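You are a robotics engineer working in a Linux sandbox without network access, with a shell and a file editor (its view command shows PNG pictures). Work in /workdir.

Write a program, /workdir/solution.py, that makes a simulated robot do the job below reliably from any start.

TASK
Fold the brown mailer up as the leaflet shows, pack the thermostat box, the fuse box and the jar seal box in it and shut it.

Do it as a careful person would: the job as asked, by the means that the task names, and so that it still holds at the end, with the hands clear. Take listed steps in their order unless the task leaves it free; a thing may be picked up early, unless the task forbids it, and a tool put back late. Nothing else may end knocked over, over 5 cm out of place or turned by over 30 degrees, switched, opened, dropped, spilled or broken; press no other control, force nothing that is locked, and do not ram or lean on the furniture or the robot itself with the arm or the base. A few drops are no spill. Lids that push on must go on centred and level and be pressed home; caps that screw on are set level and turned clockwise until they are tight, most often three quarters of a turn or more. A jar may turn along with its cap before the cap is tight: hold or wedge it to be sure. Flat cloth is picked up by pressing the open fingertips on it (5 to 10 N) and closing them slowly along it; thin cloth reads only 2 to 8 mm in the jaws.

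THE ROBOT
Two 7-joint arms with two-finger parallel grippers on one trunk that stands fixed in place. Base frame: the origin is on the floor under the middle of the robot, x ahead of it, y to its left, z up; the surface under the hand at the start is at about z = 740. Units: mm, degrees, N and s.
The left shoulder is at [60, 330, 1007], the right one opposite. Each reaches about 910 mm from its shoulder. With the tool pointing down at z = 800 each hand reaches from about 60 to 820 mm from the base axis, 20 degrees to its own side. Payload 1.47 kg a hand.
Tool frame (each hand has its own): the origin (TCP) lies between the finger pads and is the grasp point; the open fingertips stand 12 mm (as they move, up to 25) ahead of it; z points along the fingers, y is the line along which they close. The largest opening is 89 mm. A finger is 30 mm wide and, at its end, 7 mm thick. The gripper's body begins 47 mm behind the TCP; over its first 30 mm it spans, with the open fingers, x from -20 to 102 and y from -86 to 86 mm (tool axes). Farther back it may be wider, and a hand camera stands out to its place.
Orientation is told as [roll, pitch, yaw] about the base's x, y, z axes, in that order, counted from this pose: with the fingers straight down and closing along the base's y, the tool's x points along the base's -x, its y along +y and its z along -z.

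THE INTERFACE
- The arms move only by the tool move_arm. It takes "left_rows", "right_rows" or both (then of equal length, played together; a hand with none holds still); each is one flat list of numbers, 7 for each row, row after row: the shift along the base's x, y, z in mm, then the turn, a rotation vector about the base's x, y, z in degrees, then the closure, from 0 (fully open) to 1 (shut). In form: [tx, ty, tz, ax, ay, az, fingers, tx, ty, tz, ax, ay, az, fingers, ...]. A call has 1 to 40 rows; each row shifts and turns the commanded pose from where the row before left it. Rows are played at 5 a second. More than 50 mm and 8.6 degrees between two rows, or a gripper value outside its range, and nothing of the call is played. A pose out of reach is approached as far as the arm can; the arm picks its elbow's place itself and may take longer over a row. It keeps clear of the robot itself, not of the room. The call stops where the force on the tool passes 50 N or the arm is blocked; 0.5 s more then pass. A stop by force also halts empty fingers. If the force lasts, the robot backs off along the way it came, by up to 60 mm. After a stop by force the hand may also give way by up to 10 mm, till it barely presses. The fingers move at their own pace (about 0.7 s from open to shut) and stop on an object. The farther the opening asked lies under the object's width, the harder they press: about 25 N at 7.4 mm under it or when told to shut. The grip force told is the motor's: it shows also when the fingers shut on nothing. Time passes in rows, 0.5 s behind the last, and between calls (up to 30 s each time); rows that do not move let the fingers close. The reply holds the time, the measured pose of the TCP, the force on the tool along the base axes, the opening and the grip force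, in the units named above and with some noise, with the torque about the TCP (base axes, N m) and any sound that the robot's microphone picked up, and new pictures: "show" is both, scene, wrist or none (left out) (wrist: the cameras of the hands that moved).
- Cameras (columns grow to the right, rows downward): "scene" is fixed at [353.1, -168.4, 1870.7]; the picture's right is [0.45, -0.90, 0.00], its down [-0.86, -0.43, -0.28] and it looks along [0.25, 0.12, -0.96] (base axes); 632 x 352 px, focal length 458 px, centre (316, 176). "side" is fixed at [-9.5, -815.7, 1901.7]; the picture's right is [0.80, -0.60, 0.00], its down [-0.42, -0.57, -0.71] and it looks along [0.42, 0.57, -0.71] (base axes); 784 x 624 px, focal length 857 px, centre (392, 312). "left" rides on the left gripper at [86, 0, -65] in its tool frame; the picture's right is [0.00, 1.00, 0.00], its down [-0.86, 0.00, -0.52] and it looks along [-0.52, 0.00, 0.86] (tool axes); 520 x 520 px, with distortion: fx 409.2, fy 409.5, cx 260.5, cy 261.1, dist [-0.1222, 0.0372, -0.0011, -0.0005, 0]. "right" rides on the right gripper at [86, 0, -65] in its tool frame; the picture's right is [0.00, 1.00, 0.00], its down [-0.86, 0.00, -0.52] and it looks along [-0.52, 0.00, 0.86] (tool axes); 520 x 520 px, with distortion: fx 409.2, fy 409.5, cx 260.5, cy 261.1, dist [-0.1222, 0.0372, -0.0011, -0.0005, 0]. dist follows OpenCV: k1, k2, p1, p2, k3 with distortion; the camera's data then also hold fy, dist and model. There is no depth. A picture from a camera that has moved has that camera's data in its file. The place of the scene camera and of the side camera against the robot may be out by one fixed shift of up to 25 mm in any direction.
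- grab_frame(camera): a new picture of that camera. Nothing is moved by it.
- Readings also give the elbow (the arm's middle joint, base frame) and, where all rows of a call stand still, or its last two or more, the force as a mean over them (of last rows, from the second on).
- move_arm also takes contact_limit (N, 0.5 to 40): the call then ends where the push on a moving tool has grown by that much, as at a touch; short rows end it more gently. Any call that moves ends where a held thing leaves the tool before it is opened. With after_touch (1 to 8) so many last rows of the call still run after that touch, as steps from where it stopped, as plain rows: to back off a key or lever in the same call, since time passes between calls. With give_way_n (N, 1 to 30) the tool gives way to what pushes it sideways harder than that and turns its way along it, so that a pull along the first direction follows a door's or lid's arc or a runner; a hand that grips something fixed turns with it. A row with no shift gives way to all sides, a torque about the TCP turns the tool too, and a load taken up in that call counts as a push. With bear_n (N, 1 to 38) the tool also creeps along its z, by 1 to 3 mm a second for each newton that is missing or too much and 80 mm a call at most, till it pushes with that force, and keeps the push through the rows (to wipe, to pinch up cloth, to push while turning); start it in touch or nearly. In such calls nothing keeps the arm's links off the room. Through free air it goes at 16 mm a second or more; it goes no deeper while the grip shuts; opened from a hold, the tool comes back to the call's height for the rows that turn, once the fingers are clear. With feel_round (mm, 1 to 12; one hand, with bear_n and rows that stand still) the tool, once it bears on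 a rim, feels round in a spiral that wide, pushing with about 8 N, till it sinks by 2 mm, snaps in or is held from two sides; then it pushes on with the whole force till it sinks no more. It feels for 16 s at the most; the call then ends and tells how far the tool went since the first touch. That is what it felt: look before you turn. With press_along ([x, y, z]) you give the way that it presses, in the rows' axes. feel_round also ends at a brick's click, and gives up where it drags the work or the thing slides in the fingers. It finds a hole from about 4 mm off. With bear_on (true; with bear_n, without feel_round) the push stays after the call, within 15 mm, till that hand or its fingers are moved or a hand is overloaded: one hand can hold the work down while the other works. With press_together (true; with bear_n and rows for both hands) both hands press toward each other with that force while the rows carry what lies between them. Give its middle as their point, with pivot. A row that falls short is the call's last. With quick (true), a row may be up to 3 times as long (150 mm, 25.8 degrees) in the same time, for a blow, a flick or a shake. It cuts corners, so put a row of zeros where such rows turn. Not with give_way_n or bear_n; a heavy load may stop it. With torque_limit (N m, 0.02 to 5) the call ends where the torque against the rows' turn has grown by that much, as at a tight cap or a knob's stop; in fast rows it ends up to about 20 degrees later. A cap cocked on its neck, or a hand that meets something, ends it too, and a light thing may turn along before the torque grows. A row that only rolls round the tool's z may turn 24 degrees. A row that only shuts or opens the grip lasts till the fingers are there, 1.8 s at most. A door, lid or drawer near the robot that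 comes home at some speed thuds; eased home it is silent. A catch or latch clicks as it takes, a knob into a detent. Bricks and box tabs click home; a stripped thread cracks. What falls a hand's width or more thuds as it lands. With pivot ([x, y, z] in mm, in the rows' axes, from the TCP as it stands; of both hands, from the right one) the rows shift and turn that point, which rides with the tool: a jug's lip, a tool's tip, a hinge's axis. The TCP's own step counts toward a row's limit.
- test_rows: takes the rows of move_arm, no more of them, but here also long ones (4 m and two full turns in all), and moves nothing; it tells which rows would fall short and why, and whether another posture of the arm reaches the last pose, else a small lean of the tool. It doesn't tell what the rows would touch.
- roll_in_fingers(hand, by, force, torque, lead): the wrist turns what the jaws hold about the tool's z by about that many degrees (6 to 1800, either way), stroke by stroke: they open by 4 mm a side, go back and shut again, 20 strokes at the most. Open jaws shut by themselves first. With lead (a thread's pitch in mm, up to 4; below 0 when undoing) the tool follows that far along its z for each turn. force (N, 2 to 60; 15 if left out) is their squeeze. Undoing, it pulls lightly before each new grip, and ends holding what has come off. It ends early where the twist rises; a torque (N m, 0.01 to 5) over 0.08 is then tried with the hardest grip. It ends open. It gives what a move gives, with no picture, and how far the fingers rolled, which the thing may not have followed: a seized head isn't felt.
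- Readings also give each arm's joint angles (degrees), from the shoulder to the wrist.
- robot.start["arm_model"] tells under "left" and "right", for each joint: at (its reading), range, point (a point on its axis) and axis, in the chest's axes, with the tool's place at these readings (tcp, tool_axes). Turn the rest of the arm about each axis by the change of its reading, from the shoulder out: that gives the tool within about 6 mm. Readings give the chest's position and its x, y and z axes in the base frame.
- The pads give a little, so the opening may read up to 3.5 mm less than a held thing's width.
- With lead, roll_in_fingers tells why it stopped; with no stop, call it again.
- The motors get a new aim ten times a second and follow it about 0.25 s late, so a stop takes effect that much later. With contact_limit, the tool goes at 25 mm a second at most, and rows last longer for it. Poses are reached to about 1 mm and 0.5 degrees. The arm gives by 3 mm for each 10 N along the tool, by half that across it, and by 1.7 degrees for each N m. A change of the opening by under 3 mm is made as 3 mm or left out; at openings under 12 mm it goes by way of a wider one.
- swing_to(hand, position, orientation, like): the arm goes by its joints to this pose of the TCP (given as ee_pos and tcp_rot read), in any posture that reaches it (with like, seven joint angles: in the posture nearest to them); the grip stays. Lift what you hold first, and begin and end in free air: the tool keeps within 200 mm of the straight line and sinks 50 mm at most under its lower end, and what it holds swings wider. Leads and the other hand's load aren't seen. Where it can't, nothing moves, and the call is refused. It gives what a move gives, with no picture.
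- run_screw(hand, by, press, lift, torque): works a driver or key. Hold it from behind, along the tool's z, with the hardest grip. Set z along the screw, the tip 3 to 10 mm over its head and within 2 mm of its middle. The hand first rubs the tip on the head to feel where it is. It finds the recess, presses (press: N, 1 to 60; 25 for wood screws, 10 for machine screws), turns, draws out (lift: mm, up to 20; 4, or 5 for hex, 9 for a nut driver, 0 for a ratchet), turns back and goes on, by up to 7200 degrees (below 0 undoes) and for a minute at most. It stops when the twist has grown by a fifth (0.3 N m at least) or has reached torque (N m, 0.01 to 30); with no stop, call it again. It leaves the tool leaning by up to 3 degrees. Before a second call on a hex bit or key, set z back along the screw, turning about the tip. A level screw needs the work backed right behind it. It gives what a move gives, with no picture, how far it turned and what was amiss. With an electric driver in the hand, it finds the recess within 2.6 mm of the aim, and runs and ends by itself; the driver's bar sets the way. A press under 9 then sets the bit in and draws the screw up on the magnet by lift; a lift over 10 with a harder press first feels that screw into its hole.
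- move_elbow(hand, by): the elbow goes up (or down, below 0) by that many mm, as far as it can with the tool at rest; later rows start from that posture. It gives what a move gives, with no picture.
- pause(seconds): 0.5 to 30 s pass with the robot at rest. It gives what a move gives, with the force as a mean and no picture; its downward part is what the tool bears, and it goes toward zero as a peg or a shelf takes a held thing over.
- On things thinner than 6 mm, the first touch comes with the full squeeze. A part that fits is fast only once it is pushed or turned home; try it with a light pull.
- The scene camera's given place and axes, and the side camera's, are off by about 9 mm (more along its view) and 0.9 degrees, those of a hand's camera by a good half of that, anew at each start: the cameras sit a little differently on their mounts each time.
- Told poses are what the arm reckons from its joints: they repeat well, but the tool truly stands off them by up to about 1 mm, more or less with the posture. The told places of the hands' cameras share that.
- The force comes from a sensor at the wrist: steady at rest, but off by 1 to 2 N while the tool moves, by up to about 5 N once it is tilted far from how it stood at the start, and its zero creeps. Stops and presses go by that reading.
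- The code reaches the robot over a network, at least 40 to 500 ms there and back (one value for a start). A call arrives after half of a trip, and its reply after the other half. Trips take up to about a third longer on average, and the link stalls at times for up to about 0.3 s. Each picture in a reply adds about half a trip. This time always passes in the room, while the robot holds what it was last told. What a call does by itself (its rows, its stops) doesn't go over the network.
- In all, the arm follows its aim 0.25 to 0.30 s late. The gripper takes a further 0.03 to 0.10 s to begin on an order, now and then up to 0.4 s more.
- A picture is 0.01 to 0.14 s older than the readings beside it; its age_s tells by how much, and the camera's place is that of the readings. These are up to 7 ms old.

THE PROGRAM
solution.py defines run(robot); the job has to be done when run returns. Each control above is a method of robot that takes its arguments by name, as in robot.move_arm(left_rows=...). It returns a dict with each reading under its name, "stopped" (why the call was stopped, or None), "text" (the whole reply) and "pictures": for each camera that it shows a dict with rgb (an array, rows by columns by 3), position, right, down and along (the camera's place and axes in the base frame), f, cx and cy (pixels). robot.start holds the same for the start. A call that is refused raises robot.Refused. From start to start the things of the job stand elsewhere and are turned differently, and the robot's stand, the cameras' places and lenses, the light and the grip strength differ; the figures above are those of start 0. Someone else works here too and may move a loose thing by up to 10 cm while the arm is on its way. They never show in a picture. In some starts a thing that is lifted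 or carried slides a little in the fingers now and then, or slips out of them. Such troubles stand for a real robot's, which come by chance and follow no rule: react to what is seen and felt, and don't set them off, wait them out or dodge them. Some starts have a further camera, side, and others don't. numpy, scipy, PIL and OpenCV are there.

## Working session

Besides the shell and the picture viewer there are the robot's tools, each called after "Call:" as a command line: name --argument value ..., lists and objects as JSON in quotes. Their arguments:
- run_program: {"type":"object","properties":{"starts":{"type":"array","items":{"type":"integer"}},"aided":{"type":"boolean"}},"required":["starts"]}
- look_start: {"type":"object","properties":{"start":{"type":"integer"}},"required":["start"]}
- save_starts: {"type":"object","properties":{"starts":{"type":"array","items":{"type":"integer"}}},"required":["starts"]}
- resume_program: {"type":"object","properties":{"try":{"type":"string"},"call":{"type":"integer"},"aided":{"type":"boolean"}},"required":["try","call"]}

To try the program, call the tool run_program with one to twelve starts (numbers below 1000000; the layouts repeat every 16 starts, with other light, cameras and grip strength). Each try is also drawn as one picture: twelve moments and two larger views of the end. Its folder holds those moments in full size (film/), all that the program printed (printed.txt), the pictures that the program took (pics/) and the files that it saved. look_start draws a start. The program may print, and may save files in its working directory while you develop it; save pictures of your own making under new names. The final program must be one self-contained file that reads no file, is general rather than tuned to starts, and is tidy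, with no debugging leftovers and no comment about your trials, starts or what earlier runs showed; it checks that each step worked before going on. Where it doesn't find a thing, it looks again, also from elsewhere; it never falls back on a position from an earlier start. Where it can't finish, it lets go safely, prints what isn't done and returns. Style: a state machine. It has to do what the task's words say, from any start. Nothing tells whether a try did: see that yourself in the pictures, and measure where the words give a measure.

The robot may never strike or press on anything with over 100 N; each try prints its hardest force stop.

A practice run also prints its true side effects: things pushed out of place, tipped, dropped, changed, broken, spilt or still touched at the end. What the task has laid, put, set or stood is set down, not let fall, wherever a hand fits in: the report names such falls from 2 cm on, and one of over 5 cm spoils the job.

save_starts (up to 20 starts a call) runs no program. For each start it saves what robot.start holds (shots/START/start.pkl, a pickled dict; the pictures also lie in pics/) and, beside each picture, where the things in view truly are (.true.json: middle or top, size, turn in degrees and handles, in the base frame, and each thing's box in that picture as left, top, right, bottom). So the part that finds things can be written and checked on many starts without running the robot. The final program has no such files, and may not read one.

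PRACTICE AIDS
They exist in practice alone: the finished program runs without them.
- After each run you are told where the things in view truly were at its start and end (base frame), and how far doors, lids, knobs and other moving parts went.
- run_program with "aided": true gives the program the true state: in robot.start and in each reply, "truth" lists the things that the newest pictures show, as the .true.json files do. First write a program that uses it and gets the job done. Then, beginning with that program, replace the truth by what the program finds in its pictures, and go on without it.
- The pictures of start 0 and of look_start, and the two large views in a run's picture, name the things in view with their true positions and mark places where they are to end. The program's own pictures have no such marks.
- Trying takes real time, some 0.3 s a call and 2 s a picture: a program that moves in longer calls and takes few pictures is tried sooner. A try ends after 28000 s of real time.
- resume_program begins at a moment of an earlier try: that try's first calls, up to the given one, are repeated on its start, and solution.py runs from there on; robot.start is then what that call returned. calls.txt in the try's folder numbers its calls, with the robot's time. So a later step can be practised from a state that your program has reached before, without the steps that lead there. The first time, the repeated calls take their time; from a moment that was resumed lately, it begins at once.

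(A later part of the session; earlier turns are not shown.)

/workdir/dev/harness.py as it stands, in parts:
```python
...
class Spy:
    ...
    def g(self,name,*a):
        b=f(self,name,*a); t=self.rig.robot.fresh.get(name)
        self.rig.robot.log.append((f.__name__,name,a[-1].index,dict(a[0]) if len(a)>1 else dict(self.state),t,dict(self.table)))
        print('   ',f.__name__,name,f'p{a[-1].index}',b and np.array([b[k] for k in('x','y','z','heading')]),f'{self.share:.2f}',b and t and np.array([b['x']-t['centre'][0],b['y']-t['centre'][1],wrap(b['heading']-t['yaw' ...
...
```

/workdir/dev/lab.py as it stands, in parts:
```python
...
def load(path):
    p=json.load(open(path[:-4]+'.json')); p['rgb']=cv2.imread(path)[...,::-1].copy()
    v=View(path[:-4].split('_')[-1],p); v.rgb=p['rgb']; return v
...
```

Call:
run_program --starts '[7,8,9,10,11,12]' --aided true

```text
start 7: the program ran to its end; ended at 801 s after 453 calls; force stops 1, the hardest at 60 N; side effects: none; picture: runs/085_start7/film.png
truly, at the start (base frame, mm): brown mailer middle [547.0, 150.0, 741.0], turned -108.0 degrees; thermostat box middle [725.0, -253.0, 758.0], turned -118.0 degrees; brown mailer inside top [551.0, 149.0, 743.0], turned -108.0 degrees; fuse box middle [654.0, -216.0, 758.0], turned -118.0 degrees; jar seal box middle [584.0, -178.0, 758.0], turned -118.0 degrees; brown mailer right front ear middle [440.0, 68.0, 741.0], turned to -0.0 degrees (shut 90.0, open 0.0); brown mailer front wall middle [473.0, 175.0, 741.0], turned to 0.0 degrees (shut 90.0, open 0.0); brown mailer right outer wall middle [509.0, 34.0, 741.0], turned to -0.0 degrees (shut 90.0, open 0.0); brown mailer right wall top middle [499.0, 3.0, 741.0], turned to -0.0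 degrees (shut 90.0, open 0.0); brown mailer right inner wall middle [489.0, -27.0, 741.0], turned to -0.0 degrees (shut 90.0, open 0.0); brown mailer left front ear middle [509.0, 280.0, 741.0], turned to -0.0 degrees (shut 90.0, open 0.0); brown mailer right back ear middle [585.0, 21.0, 741.0], turned to 0.0 degrees (shut 90.0, open 0.0); brown mailer back wall middle [621.0, 126.0, 741.0], turned to -0.0 degrees (shut 90.0, open 0.0); brown mailer left outer wall middle [585.0, 267.0, 741.0], turned to -0.0 degrees (shut 90.0, open 0.0); brown mailer left wall top middle [595.0, 298.0, 741.0], turned to -0.0 degrees (shut 90.0, open 0.0); brown mailer left back ear middle [654.0, 232.0, 741.0], turned to 0.0 degrees (shut 90.0, open 0.0)
truly, at the end (base frame, mm): brown mailer middle [554.0, 199.0, 741.0], turned -76.0 degrees; thermostat box middle [725.0, -253.0, 758.0], turned -118.0 degrees; brown mailer inside top [558.0, 200.0, 743.0], turned -76.0 degrees; fuse box middle [654.0, -216.0, 758.0], turned -118.0 degrees; jar seal box middle [584.0, -178.0, 758.0], turned -118.0 degrees; yellow plug middle [580.0, -524.0, 746.0], turned 90.0 degrees; yellow plug middle [580.0, -566.0, 746.0], turned 90.0 degrees; blue plug middle [580.0, -481.0, 746.0], turned 90.0 degrees; blue plug middle [580.0, -439.0, 746.0], turned 90.0 degrees; brown mailer left lid wing middle [603.0, 317.0, 839.0], turned to -18.8 degrees (shut 90.0, open 0.0); brown mailer left wall top middle [531.0, 287.0, 799.0], turned to 94.1 degrees (shut 90.0, open 0.0); brown mailer left outer wall middle [531.0, 290.0, 771.0], turned to 89.5 degrees (shut 90.0, open 0.0); brown mailer left front ear middle [504.0, 280.0, 769.0], turned to 89.4 degrees (shut 90.0, open 0.0); yellow lead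 middle [669.0, -545.0, 743.0]; brown mailer left inner wall middle [532.0, 283.0, 771.0], turned to 85.2 degrees (shut 90.0, open 0.0); brown mailer left back ear middle [559.0, 293.0, 769.0], turned to 89.4 degrees (shut 90.0, open 0.0)
truly, parts that move: brown mailer right front ear turns from 90 (shut) to 0 (open) degrees: -0 at the start, -32.2 to 156.8 on the way, 83.5 at the end; brown mailer front wall turns from 90 (shut) to 0 (open) degrees: 0 at the start, 0 to 148.3 on the way, 88.9 at the end; brown mailer right outer wall turns from 90 (shut) to 0 (open) degrees: -0 at the start, -1.6 to 8.1 on the way, 0.7 at the end; brown mailer right wall top turns from 90 (shut) to 0 (open) degrees: -0 at the start, -0.1 to 1.2 on the way, 0.4 at the end; brown mailer right inner wall turns from 90 (shut) to 0 (open) degrees: -0 at the start, -0.1 to 0.9 on the way, -0.1 at the end; brown mailer left front ear turns from 90 (shut) to 0 (open) degrees: -0 at the start, -32.2 to 154 on the way, 89.4 at the end; brown mailer right back ear turns from 90 (shut) to 0 (open) degrees: 0 at the start, -39.7 to 151.1 on the way, 77.9 at the end; brown mailer back wall turns from 90 (shut) to 0 (open) degrees: -0 at the start, -0 to 92.9 on the way, 89.2 at the end
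    REACH #214 left hand out of reach, approached as far as the arm can: row 15 (row 15: joint 6, 7 at its end (1 is at the shoulder); short by 9.0 mm and 5.0 degrees) [505.4 381.4 963.9] [ -64.4  110
    LOST p53 sl [557.1 204.7  14.6] err [-24.9  38.7 -26.4] 0.47 TK=0/84 F=88/83 LID=3/-39 eRB=84/78 LO=90 LT=90 LI=90
    REACH #218 left hand out of reach, approached as far as the arm can: row 17 (row 17: joint 6, 7 at its end (1 is at the shoulder); short by 5.0 mm and 2.0 degrees) [ 543.1  324.5 1106.5] [ -49.7  
    LOST p55 sl [557.1 204.7  14.6] err [-36.9  57.7  -1.4] 0.59 LID=3/-25 eRB=84/78 LO=90 LT=90 LI=90
left side: the mailer was not recognised
left side: the side wall does not click home
left side: the side wall does not click home
left side: the side wall does not click home
Not done: left side and the steps after it.

start 8: the program ran to its end; ended at 863 s after 395 calls; force stops 0; side effects: none; picture: runs/085_start8/film.png
truly, at the start (base frame, mm): brown mailer middle [583.0, 247.0, 741.0], turned -88.0 degrees; thermostat box middle [773.0, -192.0, 758.0], turned -116.0 degrees; brown mailer inside top [587.0, 248.0, 743.0], turned -88.0 degrees; fuse box middle [701.0, -157.0, 758.0], turned -116.0 degrees; jar seal box middle [629.0, -122.0, 758.0], turned -116.0 degrees; yellow plug middle [630.0, -566.0, 746.0], turned 90.0 degrees; brown mailer front wall middle [505.0, 245.0, 741.0], turned to -0.0 degrees (shut 90.0, open 0.0); brown mailer right front ear middle [510.0, 134.0, 741.0], turned to -0.0 degrees (shut 90.0, open 0.0); yellow plug middle [630.0, -524.0, 746.0], turned 90.0 degrees; blue plug middle [630.0, -481.0, 746.0], turned 90.0 degrees; machine base middle [701.0, -750.0, 763.0], turned -90.0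 degrees; brown mailer right outer wall middle [587.0, 125.0, 741.0], turned to -0.0 degrees (shut 90.0, open 0.0); brown mailer left front ear middle [503.0, 356.0, 741.0], turned to -0.0 degrees (shut 90.0, open 0.0); brown mailer right wall top middle [588.0, 93.0, 741.0], turned to -0.0 degrees (shut 90.0, open 0.0); blue plug middle [630.0, -439.0, 746.0], turned 90.0 degrees; brown mailer right inner wall middle [589.0, 61.0, 741.0], turned to 0.0 degrees (shut 90.0, open 0.0)
truly, at the end (base frame, mm): brown mailer middle [551.0, 113.0, 741.0], turned -87.0 degrees; thermostat box middle [555.0, 120.0, 751.0], turned -177.0 degrees; brown mailer inside top [555.0, 114.0, 743.0], turned -87.0 degrees; fuse box middle [553.0, 161.0, 751.0], turned -178.0 degrees; jar seal box middle [557.0, 72.0, 751.0], turned -177.0 degrees; brown mailer right wall top middle [555.0, 23.0, 799.0], turned to 92.9 degrees (shut 90.0, open 0.0); brown mailer left wall top middle [547.0, 204.0, 799.0], turned to 92.3 degrees (shut 90.0, open 0.0); brown mailer right outer wall middle [555.0, 20.0, 771.0], turned to 89.5 degrees (shut 90.0, open 0.0); brown mailer right front ear middle [527.0, 22.0, 769.0], turned to 89.4 degrees (shut 90.0, open 0.0); brown mailer right lid wing middle [556.0, 31.0, 776.0], turned to 88.9 degrees (shut 90.0, open 0.0); brown mailer right inner wall middle [555.0, 27.0, 771.0], turned to 86.4 degrees (shut 90.0, open 0.0); brown mailer left outer wall middle [547.0, 207.0, 771.0], turned to 89.5 degrees (shut 90.0, open 0.0); brown mailer left lid wing middle [548.0, 196.0, 776.0], turned to 88.9 degrees (shut 90.0, open 0.0); brown mailer left back ear middle [574.0, 205.0, 769.0], turned to 89.4 degrees (shut 90.0, open 0.0); brown mailer left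 inner wall middle [547.0, 200.0, 771.0], turned to 87.0 degrees (shut 90.0, open 0.0); brown mailer right back ear middle [582.0, 25.0, 769.0], turned to 89.4 degrees (shut 90.0, open 0.0)
truly, parts that move: brown mailer front wall turns from 90 (shut) to 0 (open) degrees: -0 at the start, -0 to 147.6 on the way, 89.1 at the end; brown mailer right front ear turns from 90 (shut) to 0 (open) degrees: -0 at the start, -29.7 to 154.1 on the way, 89.4 at the end; brown mailer right outer wall turns from 90 (shut) to 0 (open) degrees: -0 at the start, -0.5 to 90.4 on the way, 89.5 at the end; brown mailer left front ear turns from 90 (shut) to 0 (open) degrees: -0 at the start, -29.7 to 156.5 on the way, 89.4 at the end; brown mailer right wall top turns from 90 (shut) to 0 (open) degrees: -0 at the start, -0.2 to 98.8 on the way, 92.9 at the end; brown mailer right inner wall turns from 90 (shut) to 0 (open) degrees: 0 at the start, 0 to 112.1 on the way, 86.4 at the end; brown mailer left outer wall turns from 90 (shut) to 0 (open) degrees: -0 at the start, -0 to 90.4 on the way, 89.5 at the end; brown mailer back wall turns from 90 (shut) to 0 (open) degrees: -0 at the start, -0 to 92.9 on the way, 91.3 at the end
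    REACH #198 left hand out of reach, approached as far as the arm can: row 15 (row 15: joint 6, 7 at its end (1 is at the shoulder); short by 8.0 mm and 5.0 degrees) [501.9 383.7 962.7] [ -65.1  110
The mailer is folded, packed and shut.

start 9: the program ran to its end; ended at 255 s after 139 calls; force stops 0; side effects: none; picture: runs/085_start9/film.png
truly, at the start (base frame, mm): brown mailer middle [571.0, 224.0, 741.0], turned -92.0 degrees; thermostat box middle [732.0, 11.0, 758.0], turned -13.0 degrees; brown mailer inside top [575.0, 224.0, 743.0], turned -92.0 degrees; fuse box middle [714.0, -67.0, 758.0], turned -13.0 degrees; jar seal box middle [696.0, -145.0, 758.0], turned -13.0 degrees; brown mailer right inner wall middle [565.0, 38.0, 741.0], turned to -0.0 degrees (shut 90.0, open 0.0); brown mailer front wall middle [493.0, 226.0, 741.0], turned to 0.0 degrees (shut 90.0, open 0.0); brown mailer right wall top middle [566.0, 69.0, 741.0], turned to -0.0 degrees (shut 90.0, open 0.0); brown mailer right front ear middle [491.0, 115.0, 741.0], turned to -0.0 degrees (shut 90.0, open 0.0); brown mailer left front ear middle [498.0, 337.0, 741.0], turned to -0.0 degrees (shut 90.0, open 0.0); brown mailer right outer wall middle [567.0, 101.0, 741.0], turned to -0.0 degrees (shut 90.0, open 0.0); spares order board middle [713.0, -71.0, 745.0], turned -13.0 degrees; brown mailer left outer wall middle [575.0, 346.0, 741.0], turned to -0.0 degrees (shut 90.0, open 0.0); blue plug middle [580.0, -389.0, 746.0], turned 90.0 degrees; brown mailer left wall top middle [576.0, 379.0, 741.0], turned to -0.0 degrees (shut 90.0, open 0.0); brown mailer back wall middle [649.0, 221.0, 741.0], turned to -0.0 degrees (shut 90.0, open 0.0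)
truly, at the end (base frame, mm): brown mailer middle [503.0, 203.0, 741.0], turned -79.0 degrees; thermostat box middle [732.0, 11.0, 758.0], turned -13.0 degrees; brown mailer inside top [507.0, 204.0, 743.0], turned -79.0 degrees; fuse box middle [714.0, -67.0, 758.0], turned -13.0 degrees; jar seal box middle [696.0, -145.0, 758.0], turned -13.0 degrees; brown mailer right front ear middle [448.0, 80.0, 742.0], turned to 0.0 degrees (shut 90.0, open 0.0); brown mailer front wall middle [426.0, 189.0, 742.0], turned to 0.0 degrees (shut 90.0, open 0.0); brown mailer right outer wall middle [526.0, 83.0, 742.0], turned to 0.0 degrees (shut 90.0, open 0.0); brown mailer right wall top middle [532.0, 51.0, 742.0], turned to 0.0 degrees (shut 90.0, open 0.0); brown mailer right inner wall middle [537.0, 20.0, 742.0], turned to 0.0 degrees (shut 90.0, open 0.0); brown mailer left inner wall middle [468.0, 387.0, 742.0], turned to 0.0 degrees (shut 90.0, open 0.0); brown mailer right back ear middle [599.0, 108.0, 742.0], turned to 0.0 degrees (shut 90.0, open 0.0); brown mailer left wall top middle [474.0, 356.0, 742.0], turned to -0.0 degrees (shut 90.0, open 0.0); brown mailer left front ear middle [407.0, 298.0, 742.0], turned to 0.0 degrees (shut 90.0, open 0.0); brown mailer back wall middle [580.0, 218.0, 742.0], turned to 0.0 degrees (shut 90.0, open 0.0); brown mailer left outer wall middle [480.0, 324.0, 742.0], turned to 0.0 degrees (shut 90.0, open 0.0)
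truly, parts that move: brown mailer right inner wall turns from 90 (shut) to 0 (open) degrees: -0 at the start, -0 to -0 on the way, 0 at the end; brown mailer front wall turns from 90 (shut) to 0 (open) degrees: 0 at the start, 0 to 0 on the way, 0 at the end; brown mailer right wall top turns from 90 (shut) to 0 (open) degrees: -0 at the start, -0 to -0 on the way, 0 at the end; brown mailer right front ear turns from 90 (shut) to 0 (open) degrees: -0 at the start, -0 to -0 on the way, 0 at the end; brown mailer left front ear turns from 90 (shut) to 0 (open) degrees: -0 at the start, -0 to -0 on the way, 0 at the end; brown mailer right outer wall turns from 90 (shut) to 0 (open) degrees: -0 at the start, -0 to -0 on the way, 0 at the end; brown mailer left outer wall turns from 90 (shut) to 0 (open) degrees: -0 at the start, -0 to -0 on the way, 0 at the end; brown mailer left wall top turns from 90 (shut) to 0 (open) degrees: -0 at the start, -0 to -0 on the way, -0 at the end
d (1 is at the shoulder); short by 24.0 mm and 0.0 degrees) [414.9  79.  935.8] [114.3  40.6 -90
    REACH #73 right hand out of reach, approached as far as the arm can: row 21 (row 21: joint 7 at its end (1 is at the shoulder); short by 9.0 mm and 6.0 degrees) [417.   82.7 922.9] [113.8  45.  -8
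front wall: the right hand stopped: out of reach
    REACH #75 right hand out of reach, approached as far as the arm can: row 2 (row 2: joint 7 at its end (1 is at the shoulder); short by 7.0 mm and 0.0 degrees) [408.2  76.7 937.2] [117.4  43.2 -93.
    REACH #76 right hand out of reach, approached as far as the arm can: row 1 (row 1: joint 7 at its end (1 is at the shoulder); short by 21.0 mm and 0.0 degrees) [407.8  77.5 941.2] [117.8  43.  -94
    REACH #99 right hand out of reach, approached as far as the arm can: row 20 (row 20: joint 7 at its end (1 is at the shoulder); short by 5.0 mm and 3.0 degrees) [417.8  82.2 926.9] [112.2  42.4 -8
front wall: the right hand stopped: out of reach
    REACH #101 right hand out of reach, approached as far as the arm can: row 1 (row 1: joint 7 at its end (1 is at the shoulder); short by 5.0 mm and 0.0 degrees) [415.7  77.7 932.1] [113.6  44.9 -91
    REACH #102 right hand out of reach, approached as far as the arm can: row 1 (row 1: joint 7 at its end (1 is at the shoulder); short by 17.0 mm and 1.0 degrees) [414.2  79.5 941.6] [113.5  53.7 -9
    REACH #127 right hand out of reach, approached as far as the arm can: row 20 (row 20: joint 7 at its end (1 is at the shoulder); short by 6.0 mm and 4.0 degrees) [414.5  82.3 927. ] [113.2  38.6 -
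front wall: the right hand stopped: out of reach
    REACH #129 right hand out of reach, approached as far as the arm can: row 3 (row 3: joint 7 at its end (1 is at the shoulder); short by 14.0 mm and 1.0 degrees) [402.5  70.5 946.1] [116.6  54.7 -9
    REACH #130 right hand out of reach, approached as far as the arm can: row 1 (row 1: joint 7 at its end (1 is at the shoulder); short by 31.0 mm and 1.0 degrees) [402.4  69.9 955.8] [117.8  51.1 -9
    REACH #135 right hand out of reach, approached as far as the arm can: row 1 (row 1: joint 7 at its end (1 is at the shoulder); short by 8.0 mm and 1.0 degrees) [395.4  64.6 965. ] [ 122.4   40.9 -
    REACH #136 right hand out of reach, approached as far as the arm can: row 1 (row 1: joint 7 at its end (1 is at the shoulder); short by 10.0 mm and 0.0 degrees) [396.2  63.6 972.7] [ 120.5   49.2 
Not done: front wall and the steps after it.

start 10: the program ran to its end; ended at 1083 s after 428 calls; force stops 0; side effects: none; picture: runs/085_start10/film.png
truly, at the start (base frame, mm): brown mailer middle [573.0, 187.0, 741.0], turned -118.0 degrees; thermostat box middle [686.0, -239.0, 758.0], turned -166.0 degrees; brown mailer inside top [577.0, 185.0, 743.0], turned -118.0 degrees; fuse box middle [667.0, -162.0, 758.0], turned -166.0 degrees; jar seal box middle [647.0, -84.0, 758.0], turned -166.0 degrees; brown mailer right front ear middle [454.0, 123.0, 741.0], turned to -0.0 degrees (shut 90.0, open 0.0); brown mailer front wall middle [504.0, 223.0, 741.0], turned to 0.0 degrees (shut 90.0, open 0.0); brown mailer right outer wall middle [516.0, 78.0, 741.0], turned to -0.0 degrees (shut 90.0, open 0.0); brown mailer right wall top middle [502.0, 49.0, 741.0], turned to -0.0 degrees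 (shut 90.0, open 0.0); brown mailer right inner wall middle [487.0, 21.0, 741.0], turned to -0.0 degrees (shut 90.0, open 0.0); brown mailer right back ear middle [590.0, 53.0, 741.0], turned to 0.0 degrees (shut 90.0, open 0.0); brown mailer back wall middle [642.0, 150.0, 741.0], turned to -0.0 degrees (shut 90.0, open 0.0); brown mailer left front ear middle [557.0, 321.0, 741.0], turned to -0.0 degrees (shut 90.0, open 0.0); brown mailer left outer wall middle [630.0, 295.0, 741.0], turned to -0.0 degrees (shut 90.0, open 0.0); brown mailer right lid wing middle [662.0, 24.0, 741.0], turned to 0.0 degrees (shut 90.0, open 0.0); brown mailer left wall top middle [645.0, 324.0, 741.0], turned to -0.0 degrees (shut 90.0, open 0.0)
truly, at the end (base frame, mm): brown mailer middle [571.0, 126.0, 741.0], turned -87.0 degrees; thermostat box middle [570.0, -1.0, 748.0], turned 180.0 degrees; brown mailer inside top [575.0, 126.0, 743.0], turned -87.0 degrees; fuse box middle [570.0, 170.0, 751.0], turned -177.0 degrees; jar seal box middle [574.0, 18.0, 778.0], turned -177.0 degrees; blue plug middle [580.0, -439.0, 746.0], turned 90.0 degrees; blue plug middle [580.0, -481.0, 746.0], turned 90.0 degrees; yellow plug middle [580.0, -524.0, 746.0], turned 90.0 degrees; yellow plug middle [580.0, -566.0, 746.0], turned 90.0 degrees; blue lead middle [669.0, -460.0, 743.0]; yellow lead middle [669.0, -545.0, 743.0]; brown mailer left lid wing middle [624.0, 231.0, 847.0], turned to -17.0 degrees (shut 90.0, open 0.0); brown mailer left wall top middle [567.0, 216.0, 799.0], turned to 94.2 degrees (shut 90.0, open 0.0); brown mailer left front ear middle [539.0, 215.0, 769.0], turned to 89.4 degrees (shut 90.0, open 0.0); brown mailer left outer wall middle [567.0, 220.0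, 771.0], turned to 89.5 degrees (shut 90.0, open 0.0); brown mailer left inner wall middle [567.0, 212.0, 771.0], turned to 85.1 degrees (shut 90.0, open 0.0)
truly, parts that move: brown mailer right front ear turns from 90 (shut) to 0 (open) degrees: -0 at the start, -29.6 to 156.4 on the way, 89.4 at the end; brown mailer front wall turns from 90 (shut) to 0 (open) degrees: 0 at the start, 0 to 147.6 on the way, 89.3 at the end; brown mailer right outer wall turns from 90 (shut) to 0 (open) degrees: -0 at the start, -0.1 to 90.4 on the way, 89.5 at the end; brown mailer right wall top turns from 90 (shut) to 0 (open) degrees: -0 at the start, -0.1 to 99 on the way, 94.2 at the end; brown mailer right inner wall turns from 90 (shut) to 0 (open) degrees: -0 at the start, -0 to 109.1 on the way, 85.1 at the end; brown mailer right back ear turns from 90 (shut) to 0 (open) degrees: 0 at the start, -51 to 147.8 on the way, 89.4 at the end; brown mailer back wall turns from 90 (shut) to 0 (open) degrees: -0 at the start, -0 to 92.9 on the way, 89.4 at the end; brown mailer left front ear turns from 90 (shut) to 0 (open) degrees: -0 at the start, -29.6 to 156.7 on the way, 89.4 at the end
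 degrees) [565.   31.7 846.6] [  92.    91.7 -
pack: the right hand stopped: out of reach
    REACH #327 right hand out of reach, approached as far as the arm can: row 2 (row 2: joint 7 at its end (1 is at the shoulder); short by 28.0 mm and 0.0 degrees) [550.9  31.7 930.1] [  89.7   92.  
    REACH #332 right hand out of reach, approached as far as the arm can: row 2 (row 2: joint 7 at its end (1 is at the shoulder); short by 7.0 mm and 6.0 degrees) [549.8  31.9 929.6] [  90.    91.9 -
    REACH #337 right hand out of reach, approached as far as the arm can: row 1 (row 1: joint 7 at its end (1 is at the shoulder); short by 11.0 mm and 0.0 degrees) [549.6  31.8 949.2] [  89.8   88.6 
pack: no small box can be taken
    REACH #364 right hand out of reach, approached as far as the arm can: row 15 (row 15: joint 6, 7 at its end (1 is at the shoulder); short by 11.0 mm and 3.0 degrees) [ 467.4 -449.6 1009.7] [  34.8
pack: no small box can be taken
    REACH #371 right hand out of reach, approached as far as the arm can: row 18 (row 18: joint 6, 7 at its end (1 is at the shoulder); short by 23.0 mm and 6.0 degrees) [ 433.8 -444.3 1018.4] [  38.6
    REACH #383 right hand out of reach, approached as far as the arm can: row 15 (row 15: joint 6, 7 at its end (1 is at the shoulder); short by 8.0 mm and 3.0 degrees) [ 464.8 -451.  1009.4] [  34.6 
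pack: no small box can be taken
    REACH #390 right hand out of reach, approached as far as the arm can: row 18 (row 18: joint 6, 7 at its end (1 is at the shoulder); short by 23.0 mm and 6.0 degrees) [ 434.2 -445.  1017.7] [  38.5
pack: no small box can be taken
    REACH #405 right hand out of reach, approached as far as the arm can: row 15 (row 15: joint 6, 7 at its end (1 is at the shoulder); short by 10.0 mm and 3.0 degrees) [ 457.6 -451.6 1024.4] [  35.3
pack: no small box can be taken
    REACH #419 right hand out of reach, approached as far as the arm can: row 15 (row 15: joint 6, 7 at its end (1 is at the shoulder); short by 10.0 mm and 3.0 degrees) [ 458.3 -452.  1024.4] [  35.1
    REACH #424 right hand out of reach, approached as far as the arm can: row 1 (row 1: joint 6, 7 at its end (1 is at the shoulder); short by 8.0 mm and 0.0 degrees) [ 456.4 -451.9 1030.5] [  35.5   
    REACH #425 right hand out of reach, approached as far as the arm can: row 2 (row 2: joint 6, 7 at its end (1 is at the shoulder); short by 14.0 mm and 4.0 degrees) [ 454.2 -456.5 1027.8] [  35.   
Not done: pack and the steps after it.

start 11: the program ran to its end; ended at 294 s after 151 calls; force stops 0; side effects: none; picture: runs/085_start11/film.png
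truly, at the start (base frame, mm): brown mailer middle [570.0, 276.0, 741.0], turned -52.0 degrees; thermostat box middle [720.0, -125.0, 758.0], turned -104.0 degrees; brown mailer inside top [573.0, 279.0, 743.0], turned -52.0 degrees; fuse box middle [643.0, -105.0, 758.0], turned -104.0 degrees; jar seal box middle [565.0, -86.0, 758.0], turned -104.0 degrees; brown mailer left front ear middle [441.0, 316.0, 741.0], turned to -0.0 degrees (shut 90.0, open 0.0); brown mailer front wall middle [509.0, 228.0, 741.0], turned to 0.0 degrees (shut 90.0, open 0.0); brown mailer left outer wall middle [494.0, 372.0, 741.0], turned to -0.0 degrees (shut 90.0, open 0.0); brown mailer left wall top middle [474.0, 397.0, 741.0], turned to -0.0 degrees (shut 90.0, open 0.0); brown mailer right front ear middle [580.0, 142.0, 741.0], turned to -0.0 degrees (shut 90.0, open 0.0); brown mailer left inner wall middle [454.0, 422.0, 741.0], turned to -0.0 degrees (shut 90.0, open 0.0); brown mailer left back ear middle [561.0, 411.0, 741.0], turned to 0.0 degrees (shut 90.0, open 0.0); brown mailer back wall middle [631.0, 325.0, 741.0], turned to -0.0 degrees (shut 90.0, open 0.0); brown mailer right outer wall middle [646.0, 180.0, 741.0], turned to -0.0 degrees (shut 90.0, open 0.0); brown mailer right wall top middle [667.0, 155.0, 741.0], turned to -0.0 degrees (shut 90.0, open 0.0); brown mailer right back ear middle [699.0, 237.0, 741.0], turned to 0.0 degrees (shut 90.0, open 0.0)
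truly, at the end (base frame, mm): brown mailer middle [504.0, 231.0, 742.0], turned -77.0 degrees; thermostat box middle [720.0, -125.0, 758.0], turned -104.0 degrees; brown mailer inside top [508.0, 232.0, 743.0], turned -77.0 degrees; fuse box middle [643.0, -105.0, 758.0], turned -104.0 degrees; jar seal box middle [565.0, -86.0, 758.0], turned -104.0 degrees; brown mailer right front ear middle [455.0, 105.0, 742.0], turned to 0.0 degrees (shut 90.0, open 0.0); brown mailer front wall middle [428.0, 213.0, 742.0], turned to 0.0 degrees (shut 90.0, open 0.0); brown mailer right outer wall middle [532.0, 112.0, 742.0], turned to 0.0 degrees (shut 90.0, open 0.0); brown mailer right wall top middle [539.0, 80.0, 742.0], turned to -0.0 degrees (shut 90.0, open 0.0); brown mailer right inner wall middle [546.0, 50.0, 742.0], turned to -0.0 degrees (shut 90.0, open 0.0); brown mailer right back ear middle [604.0, 140.0, 742.0], turned to 0.0 degrees (shut 90.0, open 0.0); brown mailer left inner wall middle [461.0, 413.0, 742.0], turned to 0.0 degrees (shut 90.0, open 0.0); brown mailer left front ear middle [404.0, 322.0, 742.0], turned to 0.0 degrees (shut 90.0, open 0.0); brown mailer left wall top middle [469.0, 382.0, 742.0], turned to -0.0 degrees (shut 90.0, open 0.0); brown mailer back wall middle [580.0, 249.0, 742.0], turned to 0.0 degrees (shut 90.0, open 0.0); brown mailer left outer wall middle [476.0, 350.0, 742.0], turned to 0.0 degrees (shut 90.0, open 0.0)
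truly, parts that move: brown mailer left front ear turns from 90 (shut) to 0 (open) degrees: -0 at the start, -0 to -0 on the way, 0 at the end; brown mailer front wall turns from 90 (shut) to 0 (open) degrees: 0 at the start, 0 to 0 on the way, 0 at the end; brown mailer left outer wall turns from 90 (shut) to 0 (open) degrees: -0 at the start, -0 to 0.1 on the way, 0 at the end; brown mailer left wall top turns from 90 (shut) to 0 (open) degrees: -0 at the start, -0.1 to -0 on the way, -0 at the end; brown mailer right front ear turns from 90 (shut) to 0 (open) degrees: -0 at the start, -0 to -0 on the way, 0 at the end; brown mailer left inner wall turns from 90 (shut) to 0 (open) degrees: -0 at the start, -0 to 0.1 on the way, 0 at the end; brown mailer left back ear turns from 90 (shut) to 0 (open) degrees: 0 at the start, 0 to 0.1 on the way, 0.1 at the end; brown mailer back wall turns from 90 (shut) to 0 (open) degrees: -0 at the start, -0 to -0 on the way, 0 at the end
d (1 is at the shoulder); short by 41.0 mm and 0.0 degrees) [419.   97.  946.1] [111.1  43.2 -89
    REACH #85 right hand out of reach, approached as far as the arm can: row 20 (row 20: joint 7 at its end (1 is at the shoulder); short by 8.0 mm and 5.0 degrees) [425.4 105.5 927.8] [108.   44.6 -8
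front wall: the right hand stopped: out of reach
    REACH #87 right hand out of reach, approached as far as the arm can: row 1 (row 1: joint 7 at its end (1 is at the shoulder); short by 4.0 mm and 0.0 degrees) [421.8 101.  934.3] [109.3  42.2 -85.
    REACH #88 right hand out of reach, approached as far as the arm can: row 1 (row 1: joint 7 at its end (1 is at the shoulder); short by 18.0 mm and 1.0 degrees) [422.2 100.  941.3] [110.2  43.4 -87
    REACH #112 right hand out of reach, approached as far as the arm can: row 20 (row 20: joint 7 at its end (1 is at the shoulder); short by 8.0 mm and 5.0 degrees) [421.3 106.8 929.8] [108.7  42.  -
front wall: the right hand stopped: out of reach
    REACH #114 right hand out of reach, approached as far as the arm can: row 2 (row 2: joint 7 at its end (1 is at the shoulder); short by 13.0 mm and 1.0 degrees) [414.9 101.9 940.7] [111.8  41.2 -8
    REACH #115 right hand out of reach, approached as far as the arm can: row 1 (row 1: joint 7 at its end (1 is at the shoulder); short by 20.0 mm and 0.0 degrees) [415.2 102.7 944.1] [111.9  44.1 -8
    REACH #139 right hand out of reach, approached as far as the arm can: row 20 (row 20: joint 7 at its end (1 is at the shoulder); short by 9.0 mm and 5.0 degrees) [417.4 106.3 927.6] [110.2  44.4 -
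front wall: the right hand stopped: out of reach
    REACH #141 right hand out of reach, approached as far as the arm can: row 1 (row 1: joint 7 at its end (1 is at the shoulder); short by 4.0 mm and 0.0 degrees) [414.2 103.  934.9] [111.6  47.3 -89
    REACH #142 right hand out of reach, approached as far as the arm can: row 1 (row 1: joint 7 at its end (1 is at the shoulder); short by 24.0 mm and 0.0 degrees) [413.8 103.2 937.8] [112.1  46.6 -8
    REACH #147 right hand out of reach, approached as far as the arm can: row 1 (row 1: joint 7 at its end (1 is at the shoulder); short by 7.0 mm and 0.0 degrees) [407.1  97.8 948.1] [114.6  42.4 -90
    REACH #148 right hand out of reach, approached as far as the arm can: row 1 (row 1: joint 7 at its end (1 is at the shoulder); short by 32.0 mm and 0.0 degrees) [406.5  98.3 951.2] [115.   42.4 -9
Not done: front wall and the steps after it.

start 12: the program ran to its end; ended at 922 s after 424 calls; force stops 0; side effects: none; picture: runs/085_start12/film.png
truly, at the start (base frame, mm): brown mailer middle [536.0, 133.0, 741.0], turned -89.0 degrees; thermostat box middle [552.0, -220.0, 758.0], turned 2.0 degrees; brown mailer inside top [540.0, 133.0, 743.0], turned -89.0 degrees; fuse box middle [554.0, -299.0, 758.0], turned 2.0 degrees; jar seal box middle [556.0, -379.0, 758.0], turned 2.0 degrees; brown mailer front wall middle [458.0, 131.0, 741.0], turned to -0.0 degrees (shut 90.0, open 0.0); brown mailer right front ear middle [461.0, 20.0, 741.0], turned to -0.0 degrees (shut 90.0, open 0.0); brown mailer right outer wall middle [538.0, 10.0, 741.0], turned to -0.0 degrees (shut 90.0, open 0.0); brown mailer right wall top middle [539.0, -22.0, 741.0], turned to -0.0 degrees (shut 90.0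, open 0.0); brown mailer left front ear middle [457.0, 242.0, 741.0], turned to -0.0 degrees (shut 90.0, open 0.0); spares order board middle [554.0, -304.0, 745.0], turned 2.0 degrees; brown mailer right inner wall middle [539.0, -54.0, 741.0], turned to 0.0 degrees (shut 90.0, open 0.0); brown mailer back wall middle [614.0, 134.0, 741.0], turned to -0.0 degrees (shut 90.0, open 0.0); brown mailer right back ear middle [614.0, 23.0, 741.0], turned to 0.0 degrees (shut 90.0, open 0.0); brown mailer left outer wall middle [534.0, 255.0, 741.0], turned to -0.0 degrees (shut 90.0, open 0.0); brown mailer left wall top middle [533.0, 287.0, 741.0], turned to -0.0 degrees (shut 90.0, open 0.0)
truly, at the end (base frame, mm): brown mailer middle [553.0, 119.0, 741.0], turned -88.0 degrees; thermostat box middle [557.0, 125.0, 751.0], turned 3.0 degrees; brown mailer inside top [557.0, 119.0, 743.0], turned -88.0 degrees; fuse box middle [554.0, 169.0, 751.0], turned 2.0 degrees; jar seal box middle [551.0, 73.0, 751.0], turned 2.0 degrees; brown mailer right wall top middle [557.0, 29.0, 799.0], turned to 93.0 degrees (shut 90.0, open 0.0); brown mailer left wall top middle [550.0, 209.0, 800.0], turned to 90.0 degrees (shut 90.0, open 0.0); brown mailer right front ear middle [529.0, 28.0, 769.0], turned to 89.4 degrees (shut 90.0, open 0.0); brown mailer right outer wall middle [557.0, 26.0, 771.0], turned to 89.5 degrees (shut 90.0, open 0.0); brown mailer right lid wing middle [558.0, 37.0, 776.0], turned to 88.9 degrees (shut 90.0, open 0.0); brown mailer right inner wall middle [557.0, 33.0, 771.0], turned to 86.3 degrees (shut 90.0, open 0.0); brown mailer left outer wall middle [550.0, 213.0, 771.0], turned to 89.5 degrees (shut 90.0, open 0.0); brown mailer left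 lid wing middle [551.0, 201.0, 776.0], turned to 88.9 degrees (shut 90.0, open 0.0); brown mailer left inner wall middle [550.0, 205.0, 771.0], turned to 89.3 degrees (shut 90.0, open 0.0); brown mailer left back ear middle [577.0, 210.0, 769.0], turned to 89.4 degrees (shut 90.0, open 0.0); brown mailer right back ear middle [584.0, 30.0, 769.0], turned to 89.4 degrees (shut 90.0, open 0.0)
truly, parts that move: brown mailer front wall turns from 90 (shut) to 0 (open) degrees: -0 at the start, -0 to 148.2 on the way, 89.1 at the end; brown mailer right front ear turns from 90 (shut) to 0 (open) degrees: -0 at the start, -32.1 to 156.1 on the way, 89.4 at the end; brown mailer right outer wall turns from 90 (shut) to 0 (open) degrees: -0 at the start, -0.4 to 90.4 on the way, 89.5 at the end; brown mailer right wall top turns from 90 (shut) to 0 (open) degrees: -0 at the start, -0.1 to 99.1 on the way, 93 at the end; brown mailer left front ear turns from 90 (shut) to 0 (open) degrees: -0 at the start, -32.1 to 156.1 on the way, 89.4 at the end; brown mailer right inner wall turns from 90 (shut) to 0 (open) degrees: 0 at the start, 0 to 108.9 on the way, 86.3 at the end; brown mailer back wall turns from 90 (shut) to 0 (open) degrees: -0 at the start, -0 to 92.9 on the way, 91.3 at the end; brown mailer right back ear turns from 90 (shut) to 0 (open) degrees: 0 at the start, -57 to 149.9 on the way, 89.4 at the end
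    REACH #198 left hand out of reach, approached as far as the arm can: row 15 (row 15: joint 6, 7 at its end (1 is at the shoulder); short by 8.0 mm and 5.0 degrees) [502.8 382.8 963.5] [ -64.8  110
    REACH #281 right hand out of reach, approached as far as the arm can: row 9 (row 9: joint 7 at its end (1 is at the shoulder); short by 22.0 mm and 0.0 degrees) [565.1  31.4 845.5] [ 92.5  89.9 -9
pack: the right hand stopped: out of reach
    REACH #285 right hand out of reach, approached as far as the arm can: row 2 (row 2: joint 7 at its end (1 is at the shoulder); short by 21.0 mm and 0.0 degrees) [551.3  29.4 935.7] [  90.8   88.4 
    REACH #290 right hand out of reach, approached as far as the arm can: row 2 (row 2: joint 7 at its end (1 is at the shoulder); short by 7.0 mm and 6.0 degrees) [550.8  30.6 936.1] [  91.    88.2 -
    REACH #295 right hand out of reach, approached as far as the arm can: row 2 (row 2: joint 7 at its end (1 is at the shoulder); short by 29.0 mm and 0.0 degrees) [550.1  31.2 963.4] [  87.5   90.6 
    REACH #298 right hand out of reach, approached as far as the arm can: row 2 (row 2: joint 7 at its end (1 is at the shoulder); short by 16.0 mm and 7.0 degrees) [549.9  30.9 981.6] [  86.8   88.2 
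    REACH #300 right hand out of reach, approached as far as the arm can: row 2 (row 2: joint 7 at its end (1 is at the shoulder); short by 7.0 mm and 7.0 degrees) [549.8  31.4 991.1] [  86.8   86.2 -
pack: the thermostat box was not found
The mailer is folded, packed and shut.
```

```bash
cd /workdir
python3 - <<'E'
import pickle,numpy as np
np.set_printoptions(precision=0,suppress=True,linewidth=200)
def show(r,hand,a,b):
    print(r,hand)
    for e in pickle.load(open(f'runs/{r}/log.pkl','rb')):
        if e[0]=='move' and e[2]==hand and a<=e[1]<=b: print('  ',e[1],np.array(e[3]),'elbow',np.array(e[4]),'tcp',np.array(e[5]),e[6])
show('085_start9','right',14,48); show('085_start8','right',14,48); show('085_start12','right',262,281); show('085_start8','left',168,198)
E
```

```text
085_start9 right
   15 [ 42. -29. -62. 122. -26.  74.  81.] elbow [   4. -444. 1276.] tcp [ 420. -540. 1002.] 20
   30 [117. -76. -89. 136. -56.  17. -26.] elbow [ 235. -560. 1080.] tcp [495. -19. 995.] 34
   31 [ -2.  23.  11. 116. -97. -56.  47.] elbow [ 223. -326. 1256.] tcp [495. -18. 995.] 0
   46 [112.  39. -87. 122. -92. -39. 175.] elbow [  38. -136. 1232.] tcp [420.  82. 927.] 35
   47 [112.  39. -86. 122. -91. -39. 175.] elbow [  39. -136. 1232.] tcp [420.  83. 925.] 4
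   48 [114.  42. -90. 123. -91. -42. 176.] elbow [  28. -131. 1226.] tcp [416.  78. 934.] 5
085_start8 right
   14 [42. 24. -8. 97. 10. 36. 83.] elbow [ 188. -225. 1254.] tcp [606.  60. 955.] 17
   16 [ 10. -15. -36. 123.  -9.  69.  67.] elbow [  33. -366. 1301.] tcp [ 419. -539. 1002.] 21
   31 [  61.   11.  -47.  121.   90.   61. -121.] elbow [ 138. -268. 1288.] tcp [549. -16. 996.] 35
   46 [119.  66. -61. 114.  65.  16. 105.] elbow [ -35.  -65. 1104.] tcp [430. 151. 782.] 35
   47 [110.  70. -54. 107.  68.  11. 102.] elbow [   0.  -47. 1076.] tcp [454. 156. 731.] 11
   48 [110.  70. -54. 107.  68.  11. 102.] elbow [  -0.  -47. 1077.] tcp [454. 156. 731.] 2
085_start12 right
   262 [  34.   49.   20.   69.  -28.   57. -123.] elbow [ 261. -174. 1162.] tcp [564. 160. 847.] 2
   263 [  34.   55.   18.   71.  -30.   50. -120.] elbow [ 273. -165. 1134.] tcp [565. 161. 776.] 33
   264 [  34.   55.   18.   71.  -30.   50. -120.] elbow [ 273. -165. 1134.] tcp [565. 161. 776.] 3
   265 [  34.   49.   21.   69.  -28.   58. -123.] elbow [ 261. -175. 1163.] tcp [565. 161. 855.] 3
   266 [  -2.   12.   24.  125.  -16.   34. -149.] elbow [ 170. -312. 1283.] tcp [ 548. -141.  863.] 8
   267 [-26. -30.  25. 141.  23.  40. -17.] elbow [ -28. -263. 1283.] tcp [ 497. -308. 1037.] 33
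   270 [-29.  10.  22. 133.  -5.  26. 175.] elbow [ 156. -360. 1287.] tcp [ 553. -378.  839.] 30
   271 [-29.  10.  23. 133.  -4.  26. 175.] elbow [ 155. -359. 1288.] tcp [ 552. -379.  839.] 2
   273 [-22.  15.  15. 134.  -6.  20. 176.] elbow [ 182. -364. 1276.] tcp [ 554. -378.  801.] 4
   274 [-13.  18.   7. 134.  -1.  16. 173.] elbow [ 199. -356. 1269.] tcp [ 554. -378.  778.] 6
   275 [-13.  18.   7. 134.  -1.  17. 173.] elbow [ 196. -355. 1270.] tcp [ 553. -378.  781.] 4
   276 [ -8.  13.   2. 134.   3.  22. 170.] elbow [ 175. -344. 1281.] tcp [ 553. -378.  814.] 4
   277 [ 76.  30. -54. 125.  37.  31. 176.] elbow [ 142. -174. 1247.] tcp [ 548. -140.  814.] 8
   278 [ 77.  30. -55. 125.  38.  31. 173.] elbow [ 141. -173. 1246.] tcp [ 548. -141.  814.] 5
   281 [ 92.  90. -99.  94.  90.  87. 175.] elbow [  99.  -35. 1016.] tcp [565.  31. 846.] 11
085_start8 left
   170 [ -14.   59.  -24.   57.   56.  112. -140.] elbow [ 323.  417. 1116.] tcp [622. 418. 864.] 14
   171 [  -0.   50.  -24.   74.   59.  101. -138.] elbow [ 315.  352. 1159.] tcp [630. 299. 864.] 4
   172 [   5.   41.  -26.   89.   58.   97. -143.] elbow [ 290.  335. 1196.] tcp [587. 289. 864.] 7
   174 [  -1.   51.  -24.   72.   60.  101. -138.] elbow [ 317.  354. 1155.] tcp [633. 301. 864.] 5
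   175 [ -13.   59.  -25.   57.   57.  112. -141.] elbow [ 323.  416. 1116.] tcp [623. 418. 864.] 3
   177 [  8.  26. -47. 136.  85.  72. -78.] elbow [ 224.  345. 1255.] tcp [479. 450. 793.] 29
   179 [ 10.  28. -43. 137.  92.  69. -79.] elbow [ 235.  334. 1248.] tcp [490. 413. 769.] 8
   181 [ 34.   5. -30. 144. 107.  19. -74.] elbow [ 132.  313. 1295.] tcp [519. 297. 830.] 40
   182 [ 48.  22. -27. 131. 124. -10. -86.] elbow [ 180.  232. 1261.] tcp [519. 285. 793.] 12
   183 [ 46.  21. -26. 131. 123. -10. -86.] elbow [ 181.  237. 1263.] tcp [519. 287. 793.] 4
   184 [ 51.  19. -35. 135. 125.  -0. -87.] elbow [ 169.  242. 1270.] tcp [518. 291. 793.] 4
   185 [ 46.  24. -23. 129. 121. -15. -83.] elbow [ 187.  229. 1256.] tcp [520. 287. 793.] 5
   187 [ 43.  24. -19. 128. 121. -18. -84.] elbow [ 194.  230. 1254.] tcp [520. 288. 791.] 3
   188 [ 38.  14. -11. 130. 127. -26. -92.] elbow [ 163.  263. 1278.] tcp [494. 276. 839.] 2
   189 [ 29.  15.  -8. 127. 131. -20. -99.] elbow [ 172.  276. 1278.] tcp [518. 286. 837.] 4
   191 [ 29.  15.  -8. 127. 131. -20. -99.] elbow [ 172.  276. 1278.] tcp [518. 286. 837.] 2
   192 [ 31.  15. -10. 128. 129. -20. -96.] elbow [ 174.  272. 1276.] tcp [518. 286. 830.] 14
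   194 [ 33.  16. -12. 128. 127. -19. -94.] elbow [ 173.  269. 1275.] tcp [519. 285. 828.] 6
   196 [  22.   12.   -1.  125.  136.  -24. -106.] elbow [ 165.  290. 1283.] tcp [518. 287. 860.] 2
   198 [ -65.  110.  135.  114.   98.  -94. -175.] elbow [215. 575. 939.] tcp [502. 384. 963.] 24
```

```bash
cd /workdir && awk '/STATE left_side/,0' runs/085_start7/full.txt | grep -v '^      true' | head -16 | cut -c1-170; grep -n -i "force\|stop" runs/085_start7/calls.txt | head -3; grep -n "stopped" runs/085_start7/full.txt | head -3 | cut -c1-200; python3 - <<'E'
import glob
from PIL import Image
f=sorted(glob.glob('runs/085_start7/pics/*.png')); f=[g for g in f if not g.split('/')[-1].startswith('000')]
print(f[50:54]); im=Image.new('RGB',(632+352,352))
im.paste(Image.open(f[52]).convert('RGB'),(0,0)); im.paste(Image.open(f[53]).convert('RGB').resize((352,352)),(632,0)); im.save('/tmp/a.png')
E
```

```text
STATE left_side t=360 #183 
    see p44 sl [557.1 204.7  14.6] err [ 0.1  0.7 -0.4] 0.96 eRB=84/78 eLB=85/79
nudge t=368 #188 l [ 41.1  55.2 111. ] F [0.6 0.  0.4] gap 0.0 
nudged t=371 #191 l [109.7 169.7 110.3] F [-1.  -0.2 -0.5] gap 0.0 
rolled t=399 #201 l [-1.2 89.  31.1] F [ 2.4 -1.5  5.8] gap 10.7 
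released t=404 #205 l [-2.3 87.2 75.9] F [ 2.8 -1.3  1.1] gap 0.0 
touched t=407 #208 l [-3.  86.6 69.1] F [-0.3 -0.   1.4] gap 0.0 ['heard: click']
pressed t=409 #210 l [-2.6 85.3 67.1] F [-2.4 -0.6 16.8] gap 0.0 
lifted t=410 #212 l [-3.  86.9 98.6] F [ 0.1 -0.3  0.1] gap 0.0 
    REACH #214 left hand out of reach, approached as far as the arm can: row 15 (row 15: joint 6, 7 at its end (1 is at the shoulder); short by 9.0 mm and 5.0 degrees) [5
    SWING left t=419 [  28.4   10.     0.   113.3   97.1  -94.6 -175.2] -> [ -4.   19.5  36.6 122.   93.6 -45.7 -60.1] [  84.1 -114.5  -33.6] stopped (left hand): the for
    LOST p53 sl [557.1 204.7  14.6] err [-24.9  38.7 -26.4] 0.47 TK=0/84 F=88/83 LID=3/-39 eRB=84/78 LO=90 LT=90 LI=90
    REACH #218 left hand out of reach, approached as far as the arm can: row 17 (row 17: joint 6, 7 at its end (1 is at the shoulder); short by 5.0 mm and 2.0 degrees) [ 
    SWING left t=430 [  12.2   10.     0.    81.5  110.3  -94.8 -175.3] -> [ 63.6 -32.8 -58.6 117.7  -7.2  56.8 -33.9] [-0.5 -0.1  0.3] None
    LOST p55 sl [557.1 204.7  14.6] err [-36.9  57.7  -1.4] 0.59 LID=3/-25 eRB=84/78 LO=90 LT=90 LI=90
left side: the mailer was not recognised
70:    SWING left t=419 [  28.4   10.     0.   113.3   97.1  -94.6 -175.2] -> [ -4.   19.5  36.6 122.   93.6 -45.7 -60.1] [  84.1 -114.5  -33.6] stopped (left hand): the force on the tool passed its l
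['runs/085_start7/pics/241_scene.png', 'runs/085_start7/pics/243_scene.png', 'runs/085_start7/pics/246_scene.png', 'runs/085_start7/pics/247_left.png']
```

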